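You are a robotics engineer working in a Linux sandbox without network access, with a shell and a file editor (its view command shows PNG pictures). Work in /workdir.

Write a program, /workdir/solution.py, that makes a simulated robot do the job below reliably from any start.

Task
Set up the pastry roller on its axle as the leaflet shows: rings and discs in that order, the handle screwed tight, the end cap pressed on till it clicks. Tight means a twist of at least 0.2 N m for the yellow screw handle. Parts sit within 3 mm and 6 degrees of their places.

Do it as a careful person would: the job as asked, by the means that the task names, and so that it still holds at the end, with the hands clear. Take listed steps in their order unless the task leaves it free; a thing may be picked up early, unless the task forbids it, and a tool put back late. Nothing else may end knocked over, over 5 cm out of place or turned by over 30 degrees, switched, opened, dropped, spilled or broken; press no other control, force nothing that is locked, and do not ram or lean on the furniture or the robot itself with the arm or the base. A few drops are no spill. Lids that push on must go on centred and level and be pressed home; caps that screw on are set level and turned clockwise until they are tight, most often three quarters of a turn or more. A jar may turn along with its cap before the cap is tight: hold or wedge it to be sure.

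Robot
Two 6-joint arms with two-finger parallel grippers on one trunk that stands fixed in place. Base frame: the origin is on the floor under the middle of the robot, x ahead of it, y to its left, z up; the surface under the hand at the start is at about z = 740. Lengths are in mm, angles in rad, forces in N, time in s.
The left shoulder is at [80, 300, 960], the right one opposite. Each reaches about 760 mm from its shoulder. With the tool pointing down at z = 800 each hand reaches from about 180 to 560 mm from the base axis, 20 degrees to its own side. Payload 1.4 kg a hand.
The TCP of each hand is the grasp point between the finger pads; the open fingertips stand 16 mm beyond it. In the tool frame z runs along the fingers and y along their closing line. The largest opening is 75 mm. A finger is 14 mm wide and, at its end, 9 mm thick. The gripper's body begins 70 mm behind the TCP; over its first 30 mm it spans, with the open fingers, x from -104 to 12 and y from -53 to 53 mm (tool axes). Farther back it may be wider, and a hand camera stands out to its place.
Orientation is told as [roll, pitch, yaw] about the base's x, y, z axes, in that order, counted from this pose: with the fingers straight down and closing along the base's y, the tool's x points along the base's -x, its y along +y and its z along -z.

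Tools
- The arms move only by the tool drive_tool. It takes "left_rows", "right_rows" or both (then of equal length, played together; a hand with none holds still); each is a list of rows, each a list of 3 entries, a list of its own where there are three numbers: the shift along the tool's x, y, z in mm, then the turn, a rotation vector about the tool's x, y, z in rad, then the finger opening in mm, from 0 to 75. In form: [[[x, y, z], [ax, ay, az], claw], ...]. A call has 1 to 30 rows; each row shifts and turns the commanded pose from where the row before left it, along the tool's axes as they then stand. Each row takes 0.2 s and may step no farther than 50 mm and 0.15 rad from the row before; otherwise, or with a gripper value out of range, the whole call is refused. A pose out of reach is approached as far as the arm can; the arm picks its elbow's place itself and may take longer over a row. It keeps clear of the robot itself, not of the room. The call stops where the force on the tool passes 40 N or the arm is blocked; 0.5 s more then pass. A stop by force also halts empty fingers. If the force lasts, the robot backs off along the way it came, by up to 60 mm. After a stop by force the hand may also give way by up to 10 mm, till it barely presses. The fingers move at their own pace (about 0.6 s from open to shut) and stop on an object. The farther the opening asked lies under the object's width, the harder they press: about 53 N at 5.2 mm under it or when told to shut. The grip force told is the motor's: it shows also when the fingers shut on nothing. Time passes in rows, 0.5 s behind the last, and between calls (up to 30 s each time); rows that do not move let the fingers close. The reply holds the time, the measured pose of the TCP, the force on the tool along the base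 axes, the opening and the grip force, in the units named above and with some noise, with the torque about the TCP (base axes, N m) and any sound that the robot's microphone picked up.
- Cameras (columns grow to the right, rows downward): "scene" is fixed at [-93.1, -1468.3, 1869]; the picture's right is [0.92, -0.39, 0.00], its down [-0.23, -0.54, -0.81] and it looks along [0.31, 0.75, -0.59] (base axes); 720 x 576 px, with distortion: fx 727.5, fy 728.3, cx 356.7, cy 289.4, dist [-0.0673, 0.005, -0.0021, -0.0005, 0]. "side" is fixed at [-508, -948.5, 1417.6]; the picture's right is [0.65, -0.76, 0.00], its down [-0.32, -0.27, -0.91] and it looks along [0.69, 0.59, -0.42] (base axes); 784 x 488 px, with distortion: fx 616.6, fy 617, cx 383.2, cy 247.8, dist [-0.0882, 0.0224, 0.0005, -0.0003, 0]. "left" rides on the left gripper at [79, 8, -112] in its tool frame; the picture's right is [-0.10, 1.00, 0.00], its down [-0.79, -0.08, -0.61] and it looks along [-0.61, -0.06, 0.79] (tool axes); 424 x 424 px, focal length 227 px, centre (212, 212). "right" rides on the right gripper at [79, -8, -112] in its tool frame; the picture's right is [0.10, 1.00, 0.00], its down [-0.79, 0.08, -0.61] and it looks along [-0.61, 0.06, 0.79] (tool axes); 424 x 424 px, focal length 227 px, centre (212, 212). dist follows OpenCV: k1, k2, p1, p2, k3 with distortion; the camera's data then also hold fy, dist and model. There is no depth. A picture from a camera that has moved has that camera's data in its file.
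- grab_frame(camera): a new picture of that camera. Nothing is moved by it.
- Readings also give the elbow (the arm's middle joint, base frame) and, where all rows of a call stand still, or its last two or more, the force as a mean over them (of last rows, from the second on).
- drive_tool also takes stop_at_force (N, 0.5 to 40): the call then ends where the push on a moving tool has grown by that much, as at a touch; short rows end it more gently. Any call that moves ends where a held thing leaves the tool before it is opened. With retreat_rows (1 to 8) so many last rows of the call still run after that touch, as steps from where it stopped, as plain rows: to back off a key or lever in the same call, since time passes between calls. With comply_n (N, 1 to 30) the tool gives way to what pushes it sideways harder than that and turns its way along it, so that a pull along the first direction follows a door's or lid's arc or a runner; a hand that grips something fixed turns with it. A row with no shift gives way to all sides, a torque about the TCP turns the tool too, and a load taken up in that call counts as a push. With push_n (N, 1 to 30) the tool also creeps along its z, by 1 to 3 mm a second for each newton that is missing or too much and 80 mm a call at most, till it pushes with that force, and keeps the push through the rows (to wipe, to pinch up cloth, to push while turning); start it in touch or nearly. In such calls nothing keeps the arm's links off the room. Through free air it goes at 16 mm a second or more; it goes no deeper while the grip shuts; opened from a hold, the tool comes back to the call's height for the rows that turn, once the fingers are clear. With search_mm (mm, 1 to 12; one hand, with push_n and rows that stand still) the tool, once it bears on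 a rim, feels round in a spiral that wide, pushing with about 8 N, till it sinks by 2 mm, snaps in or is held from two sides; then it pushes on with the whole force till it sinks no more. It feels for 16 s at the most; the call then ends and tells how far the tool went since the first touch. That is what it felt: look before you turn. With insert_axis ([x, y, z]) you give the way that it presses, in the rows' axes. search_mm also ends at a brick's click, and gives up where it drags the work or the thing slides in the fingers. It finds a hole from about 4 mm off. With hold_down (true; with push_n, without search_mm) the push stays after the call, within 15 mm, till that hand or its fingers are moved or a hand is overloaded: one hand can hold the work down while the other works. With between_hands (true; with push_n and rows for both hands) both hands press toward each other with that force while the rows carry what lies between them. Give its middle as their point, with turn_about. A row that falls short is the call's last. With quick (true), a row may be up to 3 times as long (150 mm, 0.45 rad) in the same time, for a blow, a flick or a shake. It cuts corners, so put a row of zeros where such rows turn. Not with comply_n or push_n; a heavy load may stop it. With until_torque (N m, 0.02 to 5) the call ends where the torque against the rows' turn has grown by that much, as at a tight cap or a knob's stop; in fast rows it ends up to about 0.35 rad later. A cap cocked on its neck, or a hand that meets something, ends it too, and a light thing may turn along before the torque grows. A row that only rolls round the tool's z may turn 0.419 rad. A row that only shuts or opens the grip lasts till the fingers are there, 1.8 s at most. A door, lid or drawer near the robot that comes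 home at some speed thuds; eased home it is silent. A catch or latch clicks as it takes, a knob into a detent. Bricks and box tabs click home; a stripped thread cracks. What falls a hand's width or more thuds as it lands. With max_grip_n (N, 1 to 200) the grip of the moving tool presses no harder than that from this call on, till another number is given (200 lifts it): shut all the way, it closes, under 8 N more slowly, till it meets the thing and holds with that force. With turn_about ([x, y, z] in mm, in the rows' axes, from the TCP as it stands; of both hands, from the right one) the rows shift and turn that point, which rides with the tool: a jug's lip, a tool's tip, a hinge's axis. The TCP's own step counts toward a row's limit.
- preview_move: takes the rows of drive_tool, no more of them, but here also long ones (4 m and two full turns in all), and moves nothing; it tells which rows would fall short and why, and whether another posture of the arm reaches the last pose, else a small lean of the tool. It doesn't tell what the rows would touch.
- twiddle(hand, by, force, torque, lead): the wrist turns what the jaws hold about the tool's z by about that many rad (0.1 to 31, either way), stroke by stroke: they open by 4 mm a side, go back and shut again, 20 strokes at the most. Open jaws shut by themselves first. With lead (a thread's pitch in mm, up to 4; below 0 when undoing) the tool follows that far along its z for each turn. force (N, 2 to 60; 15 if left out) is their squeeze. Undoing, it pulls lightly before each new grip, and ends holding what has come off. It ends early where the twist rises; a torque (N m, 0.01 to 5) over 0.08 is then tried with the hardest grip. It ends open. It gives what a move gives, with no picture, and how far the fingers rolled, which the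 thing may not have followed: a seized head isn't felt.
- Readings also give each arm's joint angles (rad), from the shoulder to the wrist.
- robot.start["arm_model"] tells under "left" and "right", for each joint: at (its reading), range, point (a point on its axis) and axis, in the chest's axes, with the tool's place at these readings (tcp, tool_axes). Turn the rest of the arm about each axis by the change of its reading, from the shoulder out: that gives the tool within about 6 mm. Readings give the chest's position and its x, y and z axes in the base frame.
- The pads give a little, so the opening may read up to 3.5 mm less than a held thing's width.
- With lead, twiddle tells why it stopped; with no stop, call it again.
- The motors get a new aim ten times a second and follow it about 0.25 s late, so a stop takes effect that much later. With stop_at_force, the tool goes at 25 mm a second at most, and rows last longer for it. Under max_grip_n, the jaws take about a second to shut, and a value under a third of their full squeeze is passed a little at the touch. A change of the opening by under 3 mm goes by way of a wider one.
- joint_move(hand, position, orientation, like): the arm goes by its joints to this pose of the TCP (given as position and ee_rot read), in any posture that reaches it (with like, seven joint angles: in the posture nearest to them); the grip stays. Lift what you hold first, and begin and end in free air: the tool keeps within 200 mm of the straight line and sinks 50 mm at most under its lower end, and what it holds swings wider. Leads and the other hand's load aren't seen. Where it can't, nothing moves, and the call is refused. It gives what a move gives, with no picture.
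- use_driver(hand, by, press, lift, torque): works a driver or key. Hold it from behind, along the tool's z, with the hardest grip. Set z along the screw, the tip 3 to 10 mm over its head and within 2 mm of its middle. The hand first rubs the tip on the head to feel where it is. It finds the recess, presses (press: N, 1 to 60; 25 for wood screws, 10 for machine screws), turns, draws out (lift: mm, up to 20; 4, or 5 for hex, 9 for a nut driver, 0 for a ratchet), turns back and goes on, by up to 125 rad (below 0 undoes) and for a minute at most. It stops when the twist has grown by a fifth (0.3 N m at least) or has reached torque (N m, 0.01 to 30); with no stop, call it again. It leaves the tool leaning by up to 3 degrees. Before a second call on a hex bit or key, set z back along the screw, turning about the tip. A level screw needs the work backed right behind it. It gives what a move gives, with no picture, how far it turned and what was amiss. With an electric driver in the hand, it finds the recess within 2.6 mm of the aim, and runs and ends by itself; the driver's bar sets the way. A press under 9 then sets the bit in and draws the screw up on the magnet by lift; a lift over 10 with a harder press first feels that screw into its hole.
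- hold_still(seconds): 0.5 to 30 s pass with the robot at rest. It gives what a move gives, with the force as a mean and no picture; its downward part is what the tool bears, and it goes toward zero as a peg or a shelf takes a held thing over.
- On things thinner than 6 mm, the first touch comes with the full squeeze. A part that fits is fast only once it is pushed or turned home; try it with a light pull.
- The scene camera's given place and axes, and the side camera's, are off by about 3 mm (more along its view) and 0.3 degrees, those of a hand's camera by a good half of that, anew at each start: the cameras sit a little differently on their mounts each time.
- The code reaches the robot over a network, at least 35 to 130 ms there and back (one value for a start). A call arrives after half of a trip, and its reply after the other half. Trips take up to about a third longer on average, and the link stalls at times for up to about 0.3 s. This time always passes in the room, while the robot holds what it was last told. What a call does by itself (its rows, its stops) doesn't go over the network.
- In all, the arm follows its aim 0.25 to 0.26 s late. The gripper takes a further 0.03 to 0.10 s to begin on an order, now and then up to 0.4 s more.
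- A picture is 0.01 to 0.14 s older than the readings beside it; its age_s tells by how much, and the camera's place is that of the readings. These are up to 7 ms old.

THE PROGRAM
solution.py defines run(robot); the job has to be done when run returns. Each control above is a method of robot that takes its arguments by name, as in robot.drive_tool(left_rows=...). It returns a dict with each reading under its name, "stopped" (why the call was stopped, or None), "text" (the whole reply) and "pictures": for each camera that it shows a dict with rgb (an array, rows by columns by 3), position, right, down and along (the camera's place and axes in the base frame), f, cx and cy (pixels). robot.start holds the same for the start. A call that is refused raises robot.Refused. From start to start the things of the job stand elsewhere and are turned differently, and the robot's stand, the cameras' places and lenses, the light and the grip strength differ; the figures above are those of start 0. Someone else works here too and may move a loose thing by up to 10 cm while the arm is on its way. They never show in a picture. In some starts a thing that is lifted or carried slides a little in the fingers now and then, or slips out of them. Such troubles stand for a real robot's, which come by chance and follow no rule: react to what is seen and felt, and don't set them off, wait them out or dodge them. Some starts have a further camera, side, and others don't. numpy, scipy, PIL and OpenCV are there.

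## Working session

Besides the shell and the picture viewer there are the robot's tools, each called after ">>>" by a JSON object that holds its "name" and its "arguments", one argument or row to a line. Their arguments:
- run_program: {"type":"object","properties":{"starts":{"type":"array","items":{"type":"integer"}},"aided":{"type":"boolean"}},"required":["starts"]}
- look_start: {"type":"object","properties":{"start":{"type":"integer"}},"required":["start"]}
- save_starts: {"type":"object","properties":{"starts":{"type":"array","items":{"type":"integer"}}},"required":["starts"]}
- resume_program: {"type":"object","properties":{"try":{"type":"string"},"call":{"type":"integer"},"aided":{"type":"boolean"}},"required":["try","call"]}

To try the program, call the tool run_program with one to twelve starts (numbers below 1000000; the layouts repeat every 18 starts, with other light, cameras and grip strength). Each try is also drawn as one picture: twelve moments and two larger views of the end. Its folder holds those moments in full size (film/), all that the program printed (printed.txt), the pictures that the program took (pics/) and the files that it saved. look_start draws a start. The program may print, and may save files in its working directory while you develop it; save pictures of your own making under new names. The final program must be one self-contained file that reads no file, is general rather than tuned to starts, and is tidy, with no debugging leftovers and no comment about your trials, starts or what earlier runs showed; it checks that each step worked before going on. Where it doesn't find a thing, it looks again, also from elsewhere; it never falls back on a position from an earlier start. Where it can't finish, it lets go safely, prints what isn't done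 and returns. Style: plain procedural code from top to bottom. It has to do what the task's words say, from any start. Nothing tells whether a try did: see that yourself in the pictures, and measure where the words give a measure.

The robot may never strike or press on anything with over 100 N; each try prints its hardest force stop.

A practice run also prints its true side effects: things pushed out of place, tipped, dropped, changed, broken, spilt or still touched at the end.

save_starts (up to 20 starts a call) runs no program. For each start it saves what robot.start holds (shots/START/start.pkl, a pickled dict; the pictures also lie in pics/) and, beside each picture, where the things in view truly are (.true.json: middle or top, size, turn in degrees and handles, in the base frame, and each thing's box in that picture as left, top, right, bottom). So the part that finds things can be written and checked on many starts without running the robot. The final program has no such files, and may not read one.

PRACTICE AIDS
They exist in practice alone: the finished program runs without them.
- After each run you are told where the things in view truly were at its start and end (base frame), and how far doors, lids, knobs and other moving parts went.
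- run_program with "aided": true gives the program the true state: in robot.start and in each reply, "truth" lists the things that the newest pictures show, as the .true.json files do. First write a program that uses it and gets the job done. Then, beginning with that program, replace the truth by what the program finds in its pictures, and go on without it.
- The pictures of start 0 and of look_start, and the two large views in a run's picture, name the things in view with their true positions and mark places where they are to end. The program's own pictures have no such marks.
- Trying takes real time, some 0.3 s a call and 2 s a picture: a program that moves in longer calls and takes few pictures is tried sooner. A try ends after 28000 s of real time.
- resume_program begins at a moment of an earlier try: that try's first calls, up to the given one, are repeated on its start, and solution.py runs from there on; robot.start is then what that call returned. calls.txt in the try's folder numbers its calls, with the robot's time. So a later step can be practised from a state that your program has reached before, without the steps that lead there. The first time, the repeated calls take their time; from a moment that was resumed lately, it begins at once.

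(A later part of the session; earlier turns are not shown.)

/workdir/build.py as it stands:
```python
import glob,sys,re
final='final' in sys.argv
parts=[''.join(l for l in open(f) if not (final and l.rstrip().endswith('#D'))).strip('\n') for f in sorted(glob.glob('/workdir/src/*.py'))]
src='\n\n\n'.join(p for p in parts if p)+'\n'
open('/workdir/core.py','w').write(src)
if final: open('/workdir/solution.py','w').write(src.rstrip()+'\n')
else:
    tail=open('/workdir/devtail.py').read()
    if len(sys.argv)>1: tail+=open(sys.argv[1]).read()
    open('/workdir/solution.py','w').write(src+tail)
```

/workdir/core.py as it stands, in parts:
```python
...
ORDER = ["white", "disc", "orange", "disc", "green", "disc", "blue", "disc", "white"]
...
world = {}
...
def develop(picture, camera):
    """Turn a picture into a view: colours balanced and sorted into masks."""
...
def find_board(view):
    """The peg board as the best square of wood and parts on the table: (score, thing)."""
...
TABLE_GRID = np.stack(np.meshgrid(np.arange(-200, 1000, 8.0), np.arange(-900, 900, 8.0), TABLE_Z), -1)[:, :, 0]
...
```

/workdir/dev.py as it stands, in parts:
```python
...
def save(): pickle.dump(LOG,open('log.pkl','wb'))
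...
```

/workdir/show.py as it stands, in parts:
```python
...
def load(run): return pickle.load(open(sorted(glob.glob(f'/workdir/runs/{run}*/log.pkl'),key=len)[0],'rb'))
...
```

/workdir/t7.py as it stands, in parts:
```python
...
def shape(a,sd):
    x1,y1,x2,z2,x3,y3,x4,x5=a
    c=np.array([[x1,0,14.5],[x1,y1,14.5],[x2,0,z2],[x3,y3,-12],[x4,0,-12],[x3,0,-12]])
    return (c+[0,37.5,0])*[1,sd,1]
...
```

View /workdir/runs/033_start168/film.png

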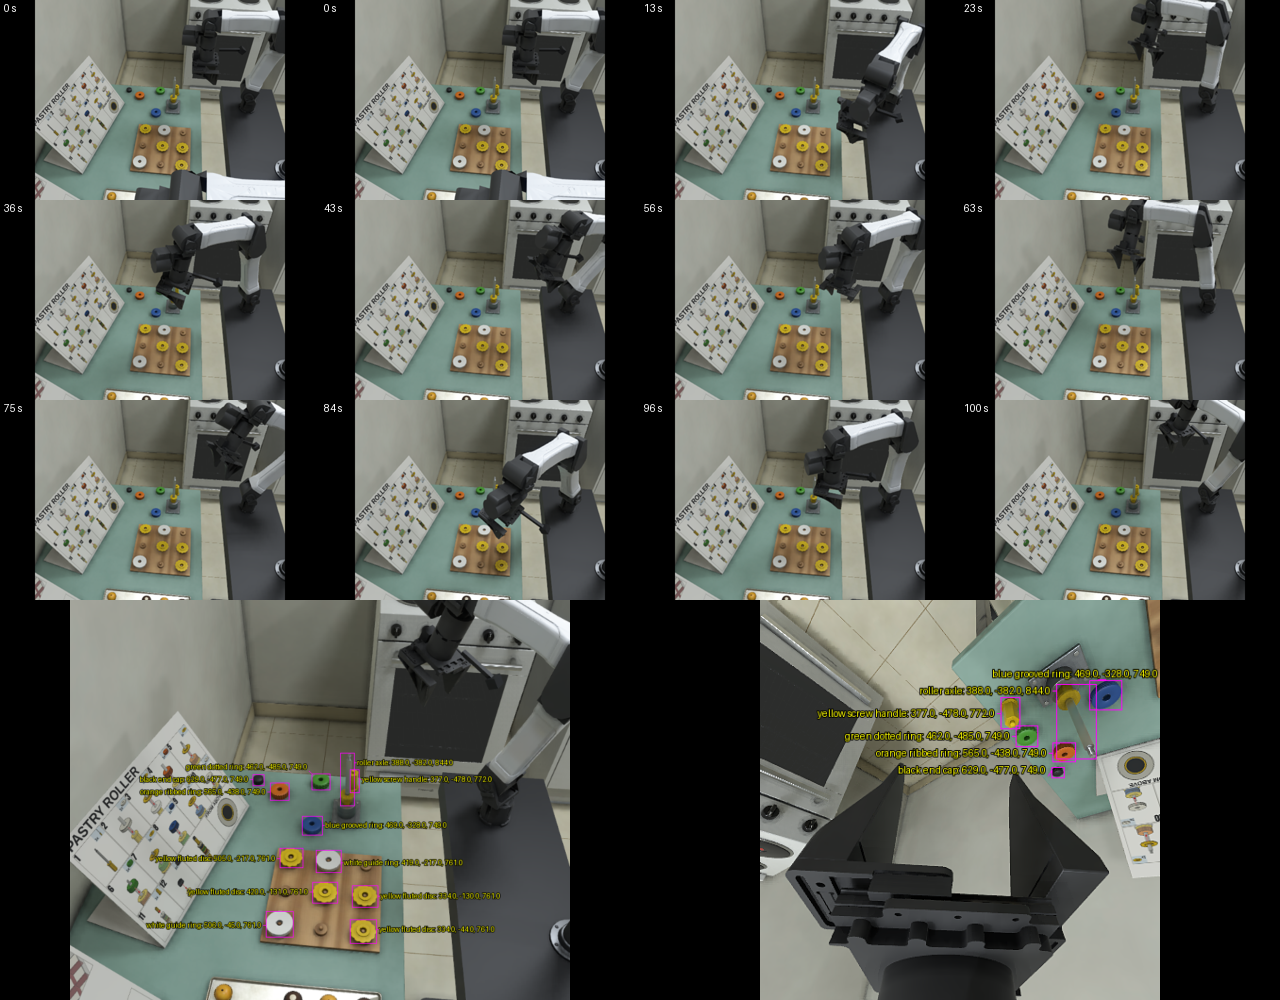

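```bash
cd /workdir; cat src/d_survey.py; cat cmp.py; cat runs/033_start168/pics/005_right.json
```

```text
# ---------------------------------------------------------------- finding things

def in_workspace(p):
    reach = np.minimum(*(norm(p[..., :2] - [60, 300 * side]) for side in SIDE.values()))
    inside = (p[..., 0] > 120) & (reach < 800)
    return inside & (before_leaflet(p) > 0) if "leaflet" in world else inside


def before_leaflet(p):
    """How far a point lies in front of the leaning leaflet, or beside it."""
    foot, toward, half_width = world["leaflet"]
    aside = abs((p - foot) @ np.cross(UP, toward)) - half_width
    return np.maximum(0.87 * ((foot - p) @ toward + LEAFLET_LEAN * (p[..., 2] - TABLE_Z)), aside)


def open_mask(view, colour, known):
    """A colour's mask without the pixels that the fingers or known things account for."""
    hidden = np.zeros(view["image"].shape[:2], np.uint8)
    for points in view["in_front"] + [points for thing in known for _, points in pieces(thing)]:
        if ((points - view["p"]) @ view["R"][:, 2]).min() > 5:
            paint(hidden, view, points, 1)
    return view["masks"][colour] * (1 - cv2.dilate(hidden, np.ones((3, 3), np.uint8)))


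def spot(view, kind, z, known=(), R=np.eye(3)):
    """Places at height z where a patch has this kind's colour, size and shape: (score, place), best first."""
    colour = SHAPES[kind][0][0]
    body = np.vstack([points for c, points in SHAPES[kind] if c == colour])
    body = body[::max(1, len(body) // 40)] @ R.T
    middle = (body.min(0) + body.max(0)) / 2
    mask, ground = open_mask(view, colour, known), np.maximum(view["masks"]["table"], view["masks"]["wood"])
    pixels = np.argwhere(mask > 0)[:, ::-1].astype(float)
    if not len(pixels):
        return []
    cells = np.round((back_project(view, pixels, z + middle[2]) - middle) / 3) @ [1, 1j, 0]
    places = np.unique(cells)
    places = np.c_[3 * places.real, 3 * places.imag, np.full(len(places), z)]
    places = places[in_workspace(places)]
    if len(places):
        places = places[sample(ground, project(view, places[:, None] + middle + circle(42, 0, 10))).mean(1) > 0.15]
    if not len(places):
        return []
    corners = project(view, places[:, None] + body)
    rim = np.take_along_axis(corners, np.argmax(corners @ circle(1, 0, 16)[:, :2].T, 1)[..., None], 1)
    centre = (rim.min(1, keepdims=True) + rim.max(1, keepdims=True)) / 2
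    spokes = rim - centre
    inner = np.concatenate([centre + share * spokes for share in (0.6, 0.8)], 1)
    outer = centre + spokes * (1.2 + 1.5 / (norm(spokes)[..., None] + 0.1))
    score = sample(mask, inner).mean(1) * (1 - sample(mask, outer).mean(1)) * (norm(spokes).mean(1) > 3)
    if kind == "axle":
        score *= sample(view["masks"]["grey"], project(view, places[:, None] + circle(30, 10, 12))).mean(1)
    else:
        score *= np.minimum(1, sample(ground, outer).mean(1) / 0.5)
    found = []
    while score.max() > 0.3 and len(found) < 8:
        best = np.argmax(score)
        found.append((score[best], places[best]))
        score[norm(places - places[best]) < 36] = 0
    return found


def find_board(view):
    """The peg board as the best square of wood and parts on the table: (score, thing)."""
    grid = np.stack(np.meshgrid(np.arange(0, 900, 4.0), np.arange(-800, 800, 4.0), TABLE_Z + BOARD_TOP), -1)[:, :, 0]
    pixels, masks = project(view, grid), view["masks"]
    plan = sample(masks["wood"] + 0.7 * (masks["yellow"] - masks["table"]), pixels)
    offsets = np.stack(np.meshgrid(*[np.arange(-200, 201, 4.0)] * 2, 0), -1)[:, :, 0]
    best = (0, None)
    for yaw in np.arange(0, np.pi / 2, 0.04):
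        edge = abs(offsets @ about(2, yaw)).max(-1)
        inner, outer = edge < BOARD_HALF, (edge >= BOARD_HALF) & (edge < BOARD_HALF + 20)
        score = cv2.filter2D(plan, -1, np.float32(inner / inner.sum() - 0.6 * outer / outer.sum()))
        score *= in_workspace(grid)
        k = np.unravel_index(np.argmax(score), score.shape)
        if score[k] > best[0]:
            best = (score[k], new_thing("board", grid[k] - BOARD_TOP * UP, yaw))
    return best


def foot_line(origin, yaw, distance, span):
    """Points along the foot of a leaflet that lies this far toward yaw, the way toward it and the way up its face."""
    along, across = heading(yaw)[..., None, :], heading(yaw + np.pi / 2)[..., None, :]
    return origin + distance[..., None, None] * along + span[:, None] * across, along, LEAFLET_LEAN * along + UP


def find_leaflet(view):
    """The leaflet behind the board, roughly: the middle of its foot, the heading toward it, and its half width."""
    yaw, distance = np.meshgrid(np.arange(-1.6, 1.61, 0.035), np.arange(170, 460, 5.0))
    foot, along, slope = foot_line(world["board"]["p"], yaw, distance, np.linspace(-130, 130, 27))
    grey = view["image"].mean(-1)
    inked = np.float32(cv2.morphologyEx(grey, cv2.MORPH_BLACKHAT, np.ones((9, 9), np.uint8)) > 35)
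    face = np.concatenate([project(view, foot + height * slope) for height in range(30, 200, 20)], -2)
    score = (sample(view["masks"]["table"], project(view, foot - 12 * along)).mean(-1)
             * sample(view["masks"]["grey"], project(view, foot + 10 * slope)).mean(-1)
             * sample(view["masks"]["grey"], face).mean(-1) * np.minimum(1, 8 * sample(inked, face).mean(-1)))
    k = np.unravel_index(np.argmax(score), score.shape)
    return foot[k].mean(0), along[k][0], 1000.0


def refine_leaflet(views):
    """Set the leaflet's foot on the line where the views show the table meeting paper, up to where bare table shows."""
    middle, toward, _ = world["leaflet"]
    yaw, distance = np.meshgrid(np.arctan2(toward[1], toward[0]) + np.arange(-0.3, 0.31, 0.015), np.arange(-45, 46, 3))
    foot, along, slope = foot_line(middle, yaw, distance, np.arange(-600, 601, 15))
    meeting = sum(sample(view["masks"]["table"], project(view, foot - gap * along))
                  * sample(view["masks"]["grey"], project(view, foot + gap * slope))
                  for view in views for gap in (4, 8, 14))
    k = np.unravel_index(np.argmax(meeting[..., 25:56].sum(-1)), yaw.shape)
    bare = on_map(world["bare"], foot[k] + 20 * along[k])
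    paper = np.flatnonzero(np.convolve((meeting[k] > 0.5) & ~bare, np.ones(3), "same") > 2)
    if len(paper) > 10:
        first, last = foot[k][paper[[0, -1]]]
        world["leaflet"] = (first + last) / 2, along[k][0], norm(last - first) / 2 + 45


def pegs():
    board = world["board"]
    grid = np.array([[i * PEG_PITCH, j * PEG_PITCH, PEG_SEAT] for i in (-1, 0, 1) for j in (-1, 0, 1)])
    return board["p"] + grid @ board["R"].T


def beyond_board(p):
    """How far a place lies outside the board's edge; below zero on it."""
    return abs((p - world["board"]["p"]) @ world["board"]["R"])[..., :2].max(-1) - BOARD_HALF


def from_stand(p):
    """A place in the axes of the plate under the axle."""
    return (p - world["axle"]["p"]) @ world["axle"]["plate"]


def ground_at(p):
    return TABLE_Z + BOARD_TOP * (beyond_board(p) < 0)


TABLE_GRID = np.stack(np.meshgrid(np.arange(-200, 1000, 8.0), np.arange(-900, 900, 8.0), TABLE_Z), -1)[:, :, 0]


def mark_bare(view):
    """Note where a view shows the bare table. All else, but for the job's own things, counts as clutter."""
    world["bare"] |= sample(open_mask(view, "table", []), project(view, TABLE_GRID)) > 0.9
    world["bare"] |= beyond_board(TABLE_GRID) < 20
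    for part in world["parts"]:
        world["bare"] |= norm((TABLE_GRID - part["p"])[..., :2]) < RADIUS[part["kind"]] + 20
    if "axle" in world:
        world["bare"] |= (abs(from_stand(TABLE_GRID)) < PLATE + 20).all(-1)
    bare = cv2.morphologyEx(np.uint8(world["bare"]), cv2.MORPH_CLOSE, np.ones((3, 3), np.uint8))
    core = cv2.findNonZero(cv2.erode(bare, np.ones((5, 5), np.uint8)))
    clutter = cv2.fillConvexPoly(np.zeros_like(bare), cv2.convexHull(core), 1) > bare
    world["from clutter"] = 8 * cv2.distanceTransform(np.uint8(~clutter), cv2.DIST_L2, 3)


def on_map(chart, p):
    """What a chart of the table holds at these places."""
    cells = np.int32(np.round((p - TABLE_GRID[0, 0])[..., 1::-1] / 8))
    row, column = np.moveaxis(np.clip(cells, 0, np.array(chart.shape) - 1), -1, 0)
    return chart[row, column]


def fixtures():
    """The axle with all that is on it as one thing, in a list that is empty until the axle is found."""
    shape, top = SHAPES["axle"][:2], AXLE_SEAT
    for part in world["stack"]:
        shape += [(colour, points @ part["R"].T + top * UP) for colour, points in SHAPES[part["kind"]]]
        top += HEIGHT[part["kind"]]
    shape += [(colour, np.maximum(points, [-99, -99, top])) for colour, points in SHAPES["axle"][2:]
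              if points[:, 2].max() > top]
    return [{**world["axle"], "shape": shape}] if "axle" in world else []


def rests_level(kind, p):
    """Whether a part at this place has a peg's seat, the board or the table under it."""
    from_peg = norm((pegs() - p)[:, :2]).min()
    if p[2] == TABLE_Z + PEG_SEAT:
        return kind in ORDER and from_peg < 9
    return p[2] == ground_at(p) and (from_peg - 12 if p[2] > TABLE_Z else beyond_board(p)) > RADIUS[kind] - 5


def can_lean(part):
    """Whether a part leans no more than it can, and has a peg, an edge or another part to lean on."""
    p = part["p"]
    gaps = [abs(beyond_board(p)), norm((pegs() - p)[:, :2]).min() - 12]
    gaps += [outside(abs(from_stand(p)[:2]) - PLATE[:2])] if "axle" in world else []
    gaps += [gap - RADIUS[other["kind"]] for other in world["parts"] if (gap := norm((other["p"] - p)[:2])) > 12]
    return part["R"][2, 2] > 0.78 and min(gaps) < RADIUS[part["kind"]] + 4


def examine(view, guess, others):
    """Fit a part to a view: level on what lies under it or, where that fits clearly worse, leaning."""
    kind, half = guess["kind"], HEIGHT[guess["kind"]] / 2
    rough, coloured = fit_thing(view, guess, [8, 8, 5, 0.15, 0.15, 0.12], others)
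    free = fit_closely(view, rough, [4, 4, 4, 0.1, 0.1, 0.1], others, (4, 3, 2, 2))
    fits = [{**free, "score": free["score"] - (0.12 if can_lean(free) else 0.45), "level": False}]
    for z in (TABLE_Z, TABLE_Z + BOARD_TOP, TABLE_Z + PEG_SEAT):
        p = back_project(view, project(view, free["p"] + half * free["R"][:, 2])[None], z + half)[0]
        p[2] = z
        if rests_level(kind, p):
            level = new_thing(kind, p, np.arctan2(free["R"][1, 0], free["R"][0, 0]))
            fits.append({**fit_closely(view, level, [4, 4, 0, 0, 0, 0.1], others, (4, 3, 2, 2)), "level": True})
    best = max(fits, key=lambda fit: fit["score"])
    best["dbg"] = np.array([coloured] + [f["score"] for f in fits])  #D
    return {**best, "score": min(best["score"], coloured + 0.25)}


def candidates(view, kinds):
    """Rough places where a view shows something like a part of these kinds, best first."""
    found = [{**new_thing(kind, p), "score": score}
             for kind in kinds for score, p in spot(view, kind, TABLE_Z + BOARD_TOP, fixtures())]
    return sorted(found, key=lambda thing: -thing["score"])


def in_plain_sight(view, thing):
    """Whether a view shows nearly all of a thing's outline, large enough to judge it."""
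    points = thing["p"] + drum(RADIUS[thing["kind"]], 0, HEIGHT[thing["kind"]], 8) @ thing["R"].T
    if norm(thing["p"] - view["p"]) > 2.2 * view["f"][0] or not in_picture(view, project(view, points)).all():
        return False
    hidden = np.zeros(view["image"].shape[:2], np.uint8)
    for front in view["in_front"]:
        paint(hidden, view, front, 255)
    return sample(hidden, project(view, points)).mean() < 20


def has_gone(view, part):
    """Whether a view shows the bare table or board where a part was."""
    kind = part["kind"]
    middle = part["p"] + drum(0.6 * RADIUS[kind], 0.3 * HEIGHT[kind], 0.7 * HEIGHT[kind], 8) @ part["R"].T
    ground = view["masks"]["table"] + view["masks"]["wood"]
    return in_plain_sight(view, part) and sample(ground, project(view, middle)).mean() > 0.8


def update_parts(view):
    """Bring the list of loose parts in line with a hand camera's view."""
    seen = []
    for guess in candidates(view, set(world["wanted"])):
        sight = view["p"] - guess["p"]
        steepness = sight[2] / norm(sight)
        if in_plain_sight(view, guess) and steepness > 0.3 and all(norm(p["p"] - guess["p"]) > 20 for p in seen):
            part = examine(view, guess, fixtures())
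            if part["score"] > 0.72:
                seen.append({**part, "score": part["score"] - norm(sight) / 2000 - 0.25 * (1 - steepness)})
    world["parts"] = [part for part in world["parts"] if not has_gone(view, part)]
    for part in world["parts"]:
        part["score"] *= 0.85 if in_plain_sight(view, part) else 1
    kept = []
    for part in sorted(seen + world["parts"], key=lambda part: -part["score"]):
        room = sum(other["kind"] == part["kind"] for other in kept) < world["wanted"].count(part["kind"])
        if room and all(norm((other["p"] - part["p"])[:2]) > 25 for other in kept):
            kept.append(part)
    world["parts"] = kept
    mark_bare(view)
from show import *
from s1 import KN
def things(t): return t['things'] if isinstance(t,dict) else t
def gauge(L):
    T=things(L['truth']);c=np.array([x['centre'][:2] for x in T if KN.get(x['name']) in('disc','white') and x['centre'][2]==761]);P=pegs()[:,:2];m=P[np.argmin(norm(P[:,None]-c),0)]
    a=np.angle(((c-c.mean(0))@[1,1j]*np.conj((m-m.mean(0))@[1,1j])).sum());return lambda p:np.r_[about(2,a)[:2,:2]@(p[:2]-m.mean(0))+c.mean(0),p[2]]
if __name__=='__main__':
  L=load(sys.argv[1]);lo,hi=(int(a) for a in sys.argv[2:4])
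  for e in L['log']:
    h=e['cam']
    if h not in SIDE or not lo<=e['n']<=hi: continue
    v=restore(e)
    if not arms[h]['held']: continue
    G=gauge(L);b=in_base(h);C=b['p']+b['R'][:,2]*HEIGHT[b['kind']]/2;T=things(e['truth'])
    t=min((x for x in T if KN.get(x['name'])==b['kind']),key=lambda x:norm(G(C)-x['centre']));A=[x['centre'] for x in things(L['truth']) if 'axle' in x['name']]
    print(e['n'],b['kind'],'est-true',G(C)-t['centre'],'tilt',t['tilt'],'true-axle',np.array(t['centre'])[:2]-A[0][:2] if A else '','est-axle',(C-world['axle']['p'])[:2],'z',t['centre'][2],'axle err',(G(world['axle']['p'])-A[0])[:2] if A else '')
{"position": [181.7, -309.4, 1152.6], "right": [-0.4787, 0.8776, -0.0266], "down": [0.4981, 0.2963, 0.815], "along": [0.723, 0.3769, -0.5789], "f": 227.0, "cx": 212.0, "cy": 212.0, "age_s": 0.024}
```

```bash
cd /workdir; cat src/c_vision.py
```

```text
# ---------------------------------------------------------------- pictures

def colour_masks(image):
    red, green, blue = np.moveaxis(image, -1, 0)
    warm, mild, value = np.log(red / green), np.log(green / blue), image.max(-1)
    grey = (abs(warm - 0.01) < 0.09) & (abs(mild - 0.01) < 0.14)
    masks = {
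        "yellow": (mild > 0.7) & (warm < 0.12 + 0.16 * mild) & (warm > -0.1) & (value > 45),
        "orange": (warm > 0.42) & (mild > 0.45) & (warm > 0.2 + 0.2 * mild) & (value > 60),
        "green": (warm < -0.25) & (mild > 0.38) & (value > 25),
        "blue": (mild < -0.2) & (warm < -0.2) & (value > 30),
        "white": grey & (value > 125),
        "grey": grey & (value > 45),
        "black": (value < 85) & (abs(warm) < 0.25) & (abs(mild) < 0.25),
        "wood": (warm > 0.13) & (warm < 0.5) & (mild > 0.15) & (mild < 0.62) & (value > 45),
        "table": (warm < -0.09) & (warm > -0.3) & (mild > -0.06) & (mild < 0.22) & (value > 70),
    }
    return {name: mask.astype(np.float32) for name, mask in masks.items()}


def axes_of(picture):
    u, _, v = np.linalg.svd(np.array([picture["right"], picture["down"], picture["along"]]).T)
    return u @ v


def balance(raw, camera):
    """Gains that give the table top its mint colour.

    It is the greenest large patch of pale pixels. Where it is not in view, the camera's last gains are kept.
    """
    warm, mild = np.log(raw[..., 0] / raw[..., 1]), np.log(raw[..., 1] / raw[..., 2])
    warm = np.where((warm > -0.45) & (mild > -0.03) & (mild < 0.3) & (raw[..., 1] > 70), warm, 1)
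    table = warm < min(np.percentile(warm, 2.5) + 0.1, 0.02)
    if table.mean() > 0.04:
        tints = world["tints"].setdefault(camera, [])
        tints.append(np.median(warm[table]))
        if tints[-1] < np.percentile(tints, 25) + 0.05:
            world["gains"][camera] = np.float32([142, 170, 162]) / np.median(raw[table], 0)
    return world["gains"].get(camera, np.float32(1))


def develop(picture, camera):
    """Turn a picture into a view: colours balanced and sorted into masks."""
    raw = picture["rgb"].astype(np.float32) + 2
    image = raw * balance(raw[::2, ::2], camera)
    return {"image": image, "masks": colour_masks(image), "p": np.array(picture["position"], float),
            "R": axes_of(picture), "f": np.array([picture["f"], picture.get("fy", picture["f"])]),
            "centre": np.array([picture["cx"], picture["cy"]]) - 0.5,
            "dist": np.array(picture.get("dist", np.zeros(5)), float), "in_front": []}


def project(view, points):
    local = (points - view["p"]) @ view["R"]
    flat = local[..., :2] / np.maximum(local[..., 2:], 5)
    if view["dist"].any():
        (k1, k2, p1, p2, k3), x, y = view["dist"], flat[..., 0], flat[..., 1]
        r = np.minimum(x * x + y * y, 2)
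        stretch = 1 + r * (k1 + r * (k2 + r * k3))
        flat = np.stack([x * stretch + 2 * p1 * x * y + p2 * (r + 2 * x * x),
                         y * stretch + p1 * (r + 2 * y * y) + 2 * p2 * x * y], -1)
    return view["centre"] + view["f"] * flat


def back_project(view, pixels, z):
    flat = cv2.undistortPoints(((pixels - view["centre"]) / view["f"])[:, None], np.eye(3), view["dist"])[:, 0]
    rays = np.c_[flat, np.ones(len(flat))] @ view["R"].T
    return view["p"] + rays * ((z - view["p"][2]) / np.minimum(rays[:, 2:], -1e-3))


def sample(image, pixels):
    grid = pixels.reshape(-1, pixels.shape[-2], 2).astype(np.float32)
    values = [cv2.remap(image, grid[i:i + 30000], None, cv2.INTER_LINEAR) for i in range(0, len(grid), 30000)]
    return np.concatenate(values).reshape(pixels.shape[:-1] + image.shape[2:])


def in_picture(view, pixels, border=4):
    size = np.array(view["image"].shape[1::-1])
    return ((pixels > border) & (pixels < size - 1 - border)).all(-1)


# ---------------------------------------------------------------- shapes

def ring_shape(colour, face, radius, bevel):
    return [(colour, np.vstack([drum(face, 0, 18), drum(radius, bevel, 18 - bevel)]))]


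FINGERTIP = np.array([[6.5, 0, 14.5], [6.5, 2.5, 14.5], [-5, 0, 15.4], [7.1, 0, -12], [7.1, 6.7, -12], [-26.7, 0, -12]])
FINGER = np.vstack([FINGERTIP, [[x, y, -66] for x in (-68, 12) for y in (0, 34)]])
PALM = np.array([[x, y, z] for x in (-104, 14) for y in (-72, 72) for z in (-100, -64)], float)


def finger_pair(finger, opening):
    return [(finger + [0, opening / 2, 0]) * [1, side, 1] for side in (-1, 1)]


# Each kind of thing as convex pieces with their colours, standing on its own origin.
SHAPES = {
    "white": [("white", circle(28.2, 9.7))],
    "disc": [("yellow", drum(13, 0, 10))]
            + [("yellow", drum(9.5, 4.1, 6.5, 24) + centre) for centre in circle(16.75, 0, 12)],
    "orange": ring_shape("orange", 20.6, 23.2, 1.5),
    "green": ring_shape("green", 21.2, 23.5, 2.3),
    "blue": ring_shape("blue", 21.3, 23.8, 1.5),
    "handle": [("yellow", np.vstack([drum(16.2, 0, 6), drum(17, 0.8, 5.2)])),
               ("yellow", drum(13.9, 6, 57, 6)), ("yellow", drum(4.5, 57, 64))],
    "cap": [("black", np.vstack([drum(13.6, 0, 13), circle(10, 15.7)]))],
    "fingertips": [("black", tip) for tip in finger_pair(FINGERTIP, 75)],
    "board": [("wood", slab(121.75, 1.2, 7))],
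    "plate": [("any", slab(1, 0, 1) * PLATE)],
    "column": [("grey", drum(24, 0, 70))],
    "axle": [("yellow", drum(16.6, 69.6, AXLE_SEAT)), ("yellow", drum(12.9, 45, 69.6)),
             ("any", drum(5.9, AXLE_SEAT, 185)), ("any", drum(3.5, 185, AXLE_TIP))],
}
SHAPES.update({"close " + kind: SHAPES[kind] + [("any", circle(6.8, HEIGHT[kind]))] for kind in ORDER})
SHAPES.update({"close white": [("any", drum(27.8, 0.4, 9.6)), ("any", circle(27.8, 9.7)), ("any", circle(6.8, 10))],
               "close handle": SHAPES["handle"], "close cap": SHAPES["cap"]})
SYMMETRY = {"disc": np.pi / 6, "handle": np.pi / 3}


def new_thing(kind, p, yaw=0.0):
    return {"kind": kind, "p": np.array(p, float), "R": about(2, yaw)}


def pieces(thing):
    shape = thing.get("shape") or SHAPES[thing["kind"]]
    return [(colour, thing["p"] + points @ thing["R"].T) for colour, points in shape]


def paint(canvas, view, points, value):
    pixels = np.clip(project(view, points), -3000, 3000)
    cv2.fillConvexPoly(canvas, cv2.convexHull(np.int32(np.round(pixels * 16))), value, shift=4)


def outline(view, points):
    """Points along a convex piece's outline, two pixels apart, with their outward normals."""
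    pixels = project(view, points)
    first = cv2.convexHull(pixels.astype(np.float32), returnPoints=False).ravel()
    second = np.append(first[1:], first[0])
    sides = pixels[second] - pixels[first]
    lengths = norm(sides)
    ends = np.append(0, np.cumsum(lengths))
    places = np.arange(1, ends[-1], max(2, ends[-1] / 500))
    k = np.searchsorted(ends, places) - 1
    share = ((places - ends[k]) / lengths[k])[:, None]
    normals = sides[k, ::-1] * [1, -1] / lengths[k, None]
    return points[first[k]] * (1 - share) + points[second[k]] * share, normals


def visible_outlines(view, things, others):
    """The stretches of the things' outlines that nothing known hides: {(index, colour): (points, normals)}."""
    layers = [(norm(points.mean(0) - view["p"]) + 1e4 * (thing["kind"] == "board"), index, colour, points)
              for index, thing in enumerate(things + others) for colour, points in pieces(thing)
              if ((points - view["p"]) @ view["R"][:, 2]).min() > 15]
    layers.sort(key=lambda layer: -layer[0])
    canvas = np.full(view["image"].shape[:2], -1, np.int32)
    for rank, points in enumerate([layer[3] for layer in layers] + view["in_front"]):
        paint(canvas, view, points, min(rank, len(layers)))
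    colours = np.array([layer[2] for layer in layers] + ["", ""])
    stretches = {}
    for rank, (_, index, colour, points) in enumerate(layers):
        if index < len(things):
            points, normals = outline(view, points)
            stretches.setdefault((index, colour), []).append(np.c_[points, normals, np.full(len(points), rank)])
    found = {}
    for (index, colour), table in stretches.items():
        points, normals, rank = np.split(np.vstack(table), [3, 5], 1)
        pixels, rank = project(view, points), rank[:, 0]
        free = in_picture(view, pixels)
        for step in (1.6, 3):
            column, row = np.int32(np.round(pixels + step * normals) * free[:, None]).T
            beyond = canvas[row, column]
            free &= (beyond <= rank) & ((colours[beyond] != colour) | (beyond == rank) | (colour == "any"))
        if free.any():
            found[index, colour] = points[free], normals[free]
    return found


def find_edges(view, colour, pixels, normals, reach):
    """How far along each normal the edge of this colour lies, and whether there is one."""
    steps = np.arange(-reach - 2.5, reach + 2.6, 0.5)
    line = pixels[:, None] + steps[:, None] * normals[:, None]
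    profile, rows, k = sample(view["image"], line), np.arange(len(line)), np.arange(5, len(steps) - 5)
    contrast = np.minimum(norm(profile[:, k - 2] - profile[:, k + 2]) / 22, 1.2)
    contrast += 0.002 * norm(profile[:, k - 1] - profile[:, k + 1])
    if colour != "any":
        total = np.c_[np.zeros(len(line)), np.cumsum(sample(view["masks"][colour], line), 1)]
        coloured = (total[:, k] - total[:, k - 5] - total[:, k + 6] + total[:, k + 1]) / 5
        contrast = 0.6 * (contrast + coloured) if view.get("close up") else coloured
    best = np.argmax(contrast - 0.25 * abs(steps[k]) / reach, 1)
    window = profile[rows[:, None], k[best, None] + np.arange(-5, 6)]
    found = contrast[rows, best] > 0.6
    if colour == "wood":  # the board's side is dark, so only the table's green is told from it
        found &= colour_masks(window[:, -2:].mean(1) + 1)["table"] > 0
        window = window @ [[-0.8], [1], [0]]
    inside, outside = window[:, :2].mean(1), window[:, -2:].mean(1)
    jump = inside - outside
    share = np.einsum("nsc,nc->ns", window - outside[:, None], jump) / (norm(jump)[:, None] ** 2 + 1)
    offsets = steps[k[best]] - 2.75 + 0.5 * np.clip(share, 0, 1).sum(1)
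    return offsets, found & (norm(jump) > 12) & in_picture(view, pixels + offsets[:, None] * normals)


def nudged(body, change):
    return {**body, "p": body["p"] + change[:3], "R": rotation(change[3:]) @ body["R"]}


def align(view, things, spreads, camera_spread=0.0, others=(), reaches=(6, 4, 2.5, 2)):
    """Fit the things and the camera to the picture's edges.

    A spread is a 6 x 6 matrix, or its diagonal, that tells how far a body may shift and turn.
    Gives the fitted view (with the count of matched edge points as its support), the fitted things,
    the share of each outline that was matched, and the covariance.
    """
    prior = np.zeros((6 * len(things) + 7,) * 2)
    for i, spread in enumerate([camera_spread, *spreads]):
        prior[6 * i:6 * i + 6, 6 * i:6 * i + 6] = spread if np.ndim(spread) == 2 else np.eye(6) * spread
    prior[-1, -1] = 0.25
    x, information = np.zeros(len(prior)), np.eye(len(prior))
    matched, expected = np.zeros(len(things)), np.zeros(len(things))

    def bodies():
        change = (prior @ x)[:-1].reshape(-1, 6)
        return nudged(view, change[0]), [nudged(thing, c) for thing, c in zip(things, change[1:])]

    for reach in reaches:
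        seen, placed = bodies()
        rows, misses, owners = [np.zeros((0, len(x)))], [np.zeros(0)], [np.zeros(0, int)]
        expected[:] = 0
        for (index, colour), (points, normals) in visible_outlines(seen, placed, list(others)).items():
            pixels = project(seen, points)
            offsets, found = find_edges(seen, colour, pixels, normals, reach)
            slope = 10 * turned(project(seen, points[:, None] + 0.1 * np.eye(3)) - pixels[:, None], normals)
            row = np.zeros((len(points), len(x)))
            row[:, :6] = -np.c_[slope, np.cross(points - seen["p"], slope)]
            row[:, 6 * index + 6:6 * index + 12] = np.c_[slope, np.cross(points - placed[index]["p"], slope)]
            row[:, -1] = 1
            rows.append(row[found] @ prior)
            misses.append(offsets[found])
            owners.append(np.full(found.sum(), index))
            expected[index] += len(points)
        rows, misses, owners = np.vstack(rows), np.concatenate(misses), np.concatenate(owners)
        misses = misses + rows[:, :-1] @ x[:-1]
        for scale in (reach, reach / 2, reach / 3, reach / 3):
            weights = 1 / (1 + ((misses - rows @ x) / scale) ** 2) / max(0.8, reach / 3) ** 2
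            information = np.eye(len(x)) + rows.T @ (rows * weights[:, None])
            x = np.linalg.solve(information, rows.T @ (weights * misses))
        matched = np.bincount(owners, abs(misses - rows @ x) < 1, len(things))
    seen, placed = bodies()
    covariance = prior @ np.linalg.inv(information) @ prior.T
    return {**seen, "support": matched.sum()}, placed, matched / np.maximum(expected, 12), covariance


def fit_thing(view, thing, spread, others=(), reaches=(8, 5, 3, 2, 2)):
    """Fit one thing, trying its lobes or corners both ways. Gives the thing and the share matched."""
    turns = (0, SYMMETRY[thing["kind"]] / 2) if thing["kind"] in SYMMETRY else (0,)
    fits = [align(view, [{**thing, "R": thing["R"] @ about(2, turn)}], [spread], 0.0, others, reaches)
            for turn in turns]
    best = max(fits, key=lambda fit: fit[2][0])
    return best[1][0], best[2][0]


def fit_closely(view, part, spread, others=(), reaches=(3, 2, 2)):
    """Fit a part that is nearly in place, also by its hole and by edges that gloss or shade has paled."""
    model = {**part, "kind": "close " + part["kind"]}
    _, (fitted,), (share,), _ = align({**view, "close up": True}, [model], [spread], 0.0, others, reaches)
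    return {**fitted, "kind": part["kind"], "score": share}
```

```bash
cd /workdir; python3 build.py; cat > t71.py <<'E'
import sys,json,glob,cv2,numpy as np
import core
from core import *
from PIL import Image
D='runs/'+sys.argv[1]+'/pics/'
def pic(name):
    d=json.load(open(D+name+'.json'));d['rgb']=np.array(Image.open(D+name+'.png').convert('RGB'));return d
world.update({"parts": [], "stack": [], "wanted": ORDER + ["handle", "cap"], "moved": set(), "last seen": {},
                  "at work": None, "heard": "", "tints": {}, "gains": {}, "bare": np.zeros(TABLE_GRID.shape[:2], bool)})
if __name__=='__main__':
    for n in ('001_scene','000_side'):
        v=develop(pic(n),n[4:]);s,b=find_board(v);print(n,s,b['p'],np.degrees(np.arctan2(b['R'][1,0],b['R'][0,0])))
    tiles=[]
    for f in sorted(glob.glob(D+'*_right.png'))[1:7]:
        n=f.split('/')[-1][:-4];p=pic(n);v=develop(p,'right');print(n,world['gains']['right'],world['tints']['right'][-1])
        m=v['masks'];col=np.zeros(p['rgb'].shape,np.uint8)
        for k,c in dict(grey=(120,120,120),table=(0,160,160),wood=(140,80,30),yellow=(255,255,0),orange=(255,120,0),green=(0,255,0),blue=(0,0,255),white=(255,255,255)).items(): col[m[k]>0]=c
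        tiles.append(np.vstack([p['rgb'],col]))
    Image.fromarray(np.hstack(tiles[:4])).save('v/a.png')
E
python3 t71.py 033_start168
```

```text
001_scene 1.1348261 [ 416. -128.  740.] 0.0
000_side 1.0492951 [ 416. -116.  740.] 0.0Traceback (most recent call last):
  File "/workdir/t71.py", line 15, in <module>
    n=f.split('/')[-1][:-4];p=pic(n);v=develop(p,'right');print(n,world['gains']['right'],world['tints']['right'][-1])
                                                                  ~~~~~~~~~~~~~~^^^^^^^^^
KeyError: 'right'
```

View /workdir/v/a.png

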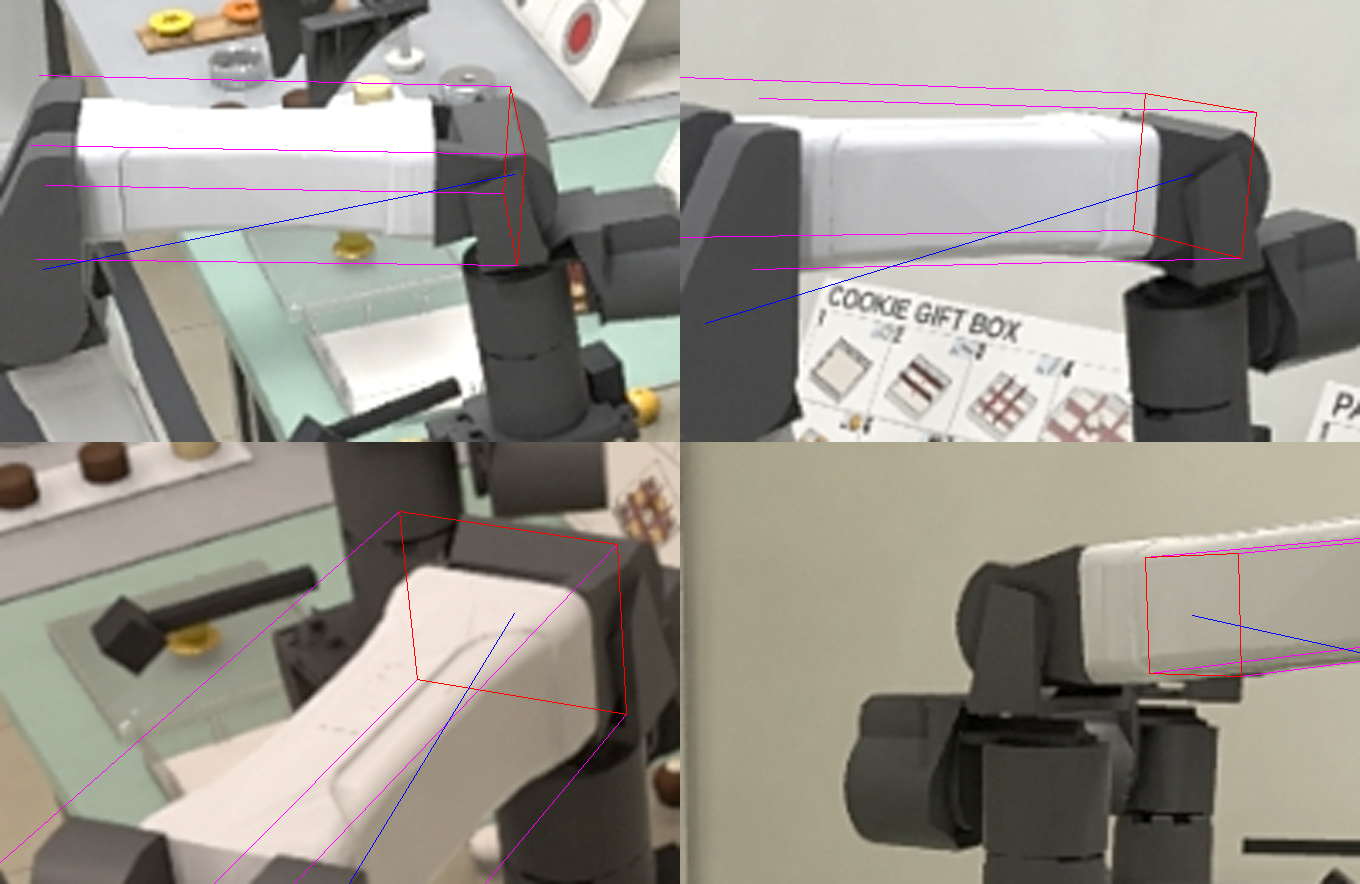

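```bash
cd /workdir; cp final_033.py solution.py; sed -i "s/print(n,world\['gains'\]\['right'\],world\['tints'\]\['right'\]\[-1\])/raw=p['rgb'].astype(float)+2;w=np.log(raw[...,0]\/raw[...,1]);mi=np.log(raw[...,1]\/raw[...,2]);print(n,world['gains'].get('right'),world['tints'].get('right',[0])[-1],[np.median(x[(w<-0.08)\&(raw[...,1]>70)]).round(3) for x in (w,mi,raw[...,1])])/" t71.py; sed -i 's/\[1:7\]/[1:]/' t71.py; python3 t71.py 033_start168
```

```text
001_scene 1.1348261 [ 416. -128.  740.] 0.0
000_side 1.0492951 [ 416. -116.  740.] 0.0
005_right None 0 [np.float64(-0.317), np.float64(0.88), np.float64(117.0)]
008_right None 0 [np.float64(-0.231), np.float64(-0.37), np.float64(97.0)]
010_right None 0 [np.float64(-0.284), np.float64(0.788), np.float64(101.0)]
013_right None 0 [np.float64(-0.217), np.float64(-0.263), np.float64(86.5)]
015_right None 0 [np.float64(-0.247), np.float64(-0.383), np.float64(99.0)]
018_right None 0 [np.float64(-0.212), np.float64(-0.373), np.float64(89.0)]
021_right None 0 [np.float64(-0.27), np.float64(-0.288), np.float64(98.0)]
023_right None 0 [np.float64(-0.284), np.float64(0.757), np.float64(101.5)]
026_right None 0 [np.float64(-0.326), np.float64(0.884), np.float64(111.5)]
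028_right None 0 [np.float64(-0.371), np.float64(0.999), np.float64(142.0)]
031_right None 0 [np.float64(-0.226), np.float64(-0.377), np.float64(95.0)]
033_right None 0 [np.float64(-0.231), np.float64(-0.379), np.float64(100.0)]
036_right None 0 [np.float64(-0.264), np.float64(-0.392), np.float64(103.0)]
038_right None 0 [np.float64(-0.258), np.float64(-0.395), np.float64(97.0)]
041_right None 0 [np.float64(-0.223), np.float64(-0.377), np.float64(94.0)]
043_right None 0 [np.float64(-0.231), np.float64(-0.379), np.float64(97.0)]
046_right None 0 [np.float64(-0.241), np.float64(-0.383), np.float64(107.0)]
048_right None 0 [np.float64(-0.188), np.float64(-0.361), np.float64(78.0)]
051_right None 0 [np.float64(-0.334), np.float64(0.916), np.float64(125.5)]
053_right None 0 [np.float64(-0.256), np.float64(-0.392), np.float64(95.0)]
056_right None 0 [np.float64(-0.27), np.float64(-0.235), np.float64(96.0)]
058_right None 0 [np.float64(-0.331), np.float64(0.942), np.float64(150.0)]
061_right None 0 [np.float64(-0.278), np.float64(0.662), np.float64(105.0)]
063_right None 0 [np.float64(-0.268), np.float64(-0.269), np.float64(89.0)]
```

View /workdir/v/a.png

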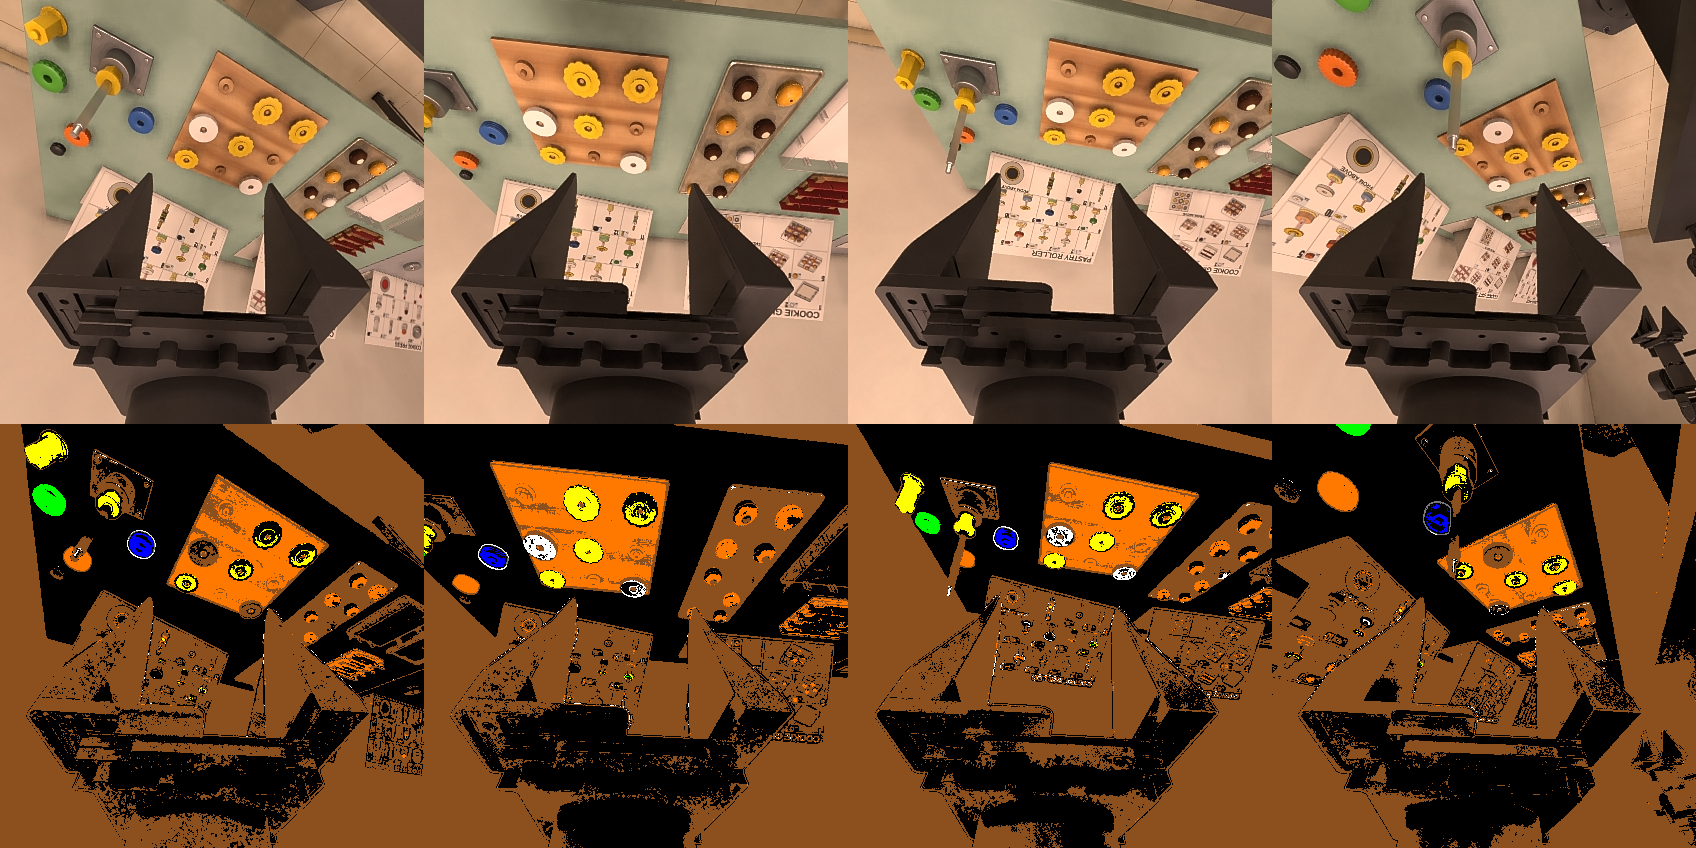

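>>> {"name": "save_starts", "arguments": {
  "starts": [1000,1001,1002,1003,1004,1005,1006,1007,1008,1009,1010,1011,1012,1013,1014,1015,1016,1017,1018,1019]
}}

```text
shots/1000: start.pkl, pics/000_scene.true.json, pics/000_right.true.json, pics/000_left.true.json, pics/000_side.true.json
shots/1001: start.pkl, pics/000_scene.true.json, pics/000_right.true.json, pics/000_left.true.json, pics/000_side.true.json
shots/1002: start.pkl, pics/000_scene.true.json, pics/000_right.true.json, pics/000_left.true.json, pics/000_side.true.json
shots/1003: start.pkl, pics/000_scene.true.json, pics/000_right.true.json, pics/000_left.true.json, pics/000_side.true.json
shots/1004: start.pkl, pics/000_scene.true.json, pics/000_right.true.json, pics/000_left.true.json, pics/000_side.true.json
shots/1005: start.pkl, pics/000_scene.true.json, pics/000_right.true.json, pics/000_left.true.json, pics/000_side.true.json
shots/1006: start.pkl, pics/000_scene.true.json, pics/000_right.true.json, pics/000_left.true.json, pics/000_side.true.json
shots/1007: start.pkl, pics/000_scene.true.json, pics/000_right.true.json, pics/000_left.true.json, pics/000_side.true.json
shots/1008: start.pkl, pics/000_scene.true.json, pics/000_right.true.json, pics/000_left.true.json, pics/000_side.true.json
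shots/1009: start.pkl, pics/000_scene.true.json, pics/000_right.true.json, pics/000_left.true.json, pics/000_side.true.json
shots/1010: start.pkl, pics/000_scene.true.json, pics/000_right.true.json, pics/000_left.true.json, pics/000_side.true.json
shots/1011: start.pkl, pics/000_scene.true.json, pics/000_right.true.json, pics/000_left.true.json, pics/000_side.true.json
shots/1012: start.pkl, pics/000_scene.true.json, pics/000_right.true.json, pics/000_left.true.json, pics/000_side.true.json
shots/1013: start.pkl, pics/000_scene.true.json, pics/000_right.true.json, pics/000_left.true.json, pics/000_side.true.json
shots/1014: start.pkl, pics/000_scene.true.json, pics/000_right.true.json, pics/000_left.true.json, pics/000_side.true.json
shots/1015: start.pkl, pics/000_scene.true.json, pics/000_right.true.json, pics/000_left.true.json, pics/000_side.true.json
shots/1016: start.pkl, pics/000_scene.true.json, pics/000_right.true.json, pics/000_left.true.json, pics/000_side.true.json
shots/1017: start.pkl, pics/000_scene.true.json, pics/000_right.true.json, pics/000_left.true.json, pics/000_side.true.json
shots/1018: start.pkl, pics/000_scene.true.json, pics/000_right.true.json, pics/000_left.true.json, pics/000_side.true.json
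shots/1019: start.pkl, pics/000_scene.true.json, pics/000_right.true.json, pics/000_left.true.json, pics/000_side.true.json
```

```bash
cd /workdir; ls shots | wc -l; ls runs | wc -l; ls shots/1000 shots/1000/pics; du -sh runs shots; df -h . | tail -1
```

```text
38
135
shots/1000:
pics
start.pkl

shots/1000/pics:
000_left.json
000_left.png
000_left.true.json
000_right.json
000_right.png
000_right.true.json
000_scene.json
000_scene.png
000_scene.true.json
000_side.json
000_side.png
000_side.true.json
4.8G	runs
183M	shots
/dev/vda        252G  6.5G   75G   8% /
```

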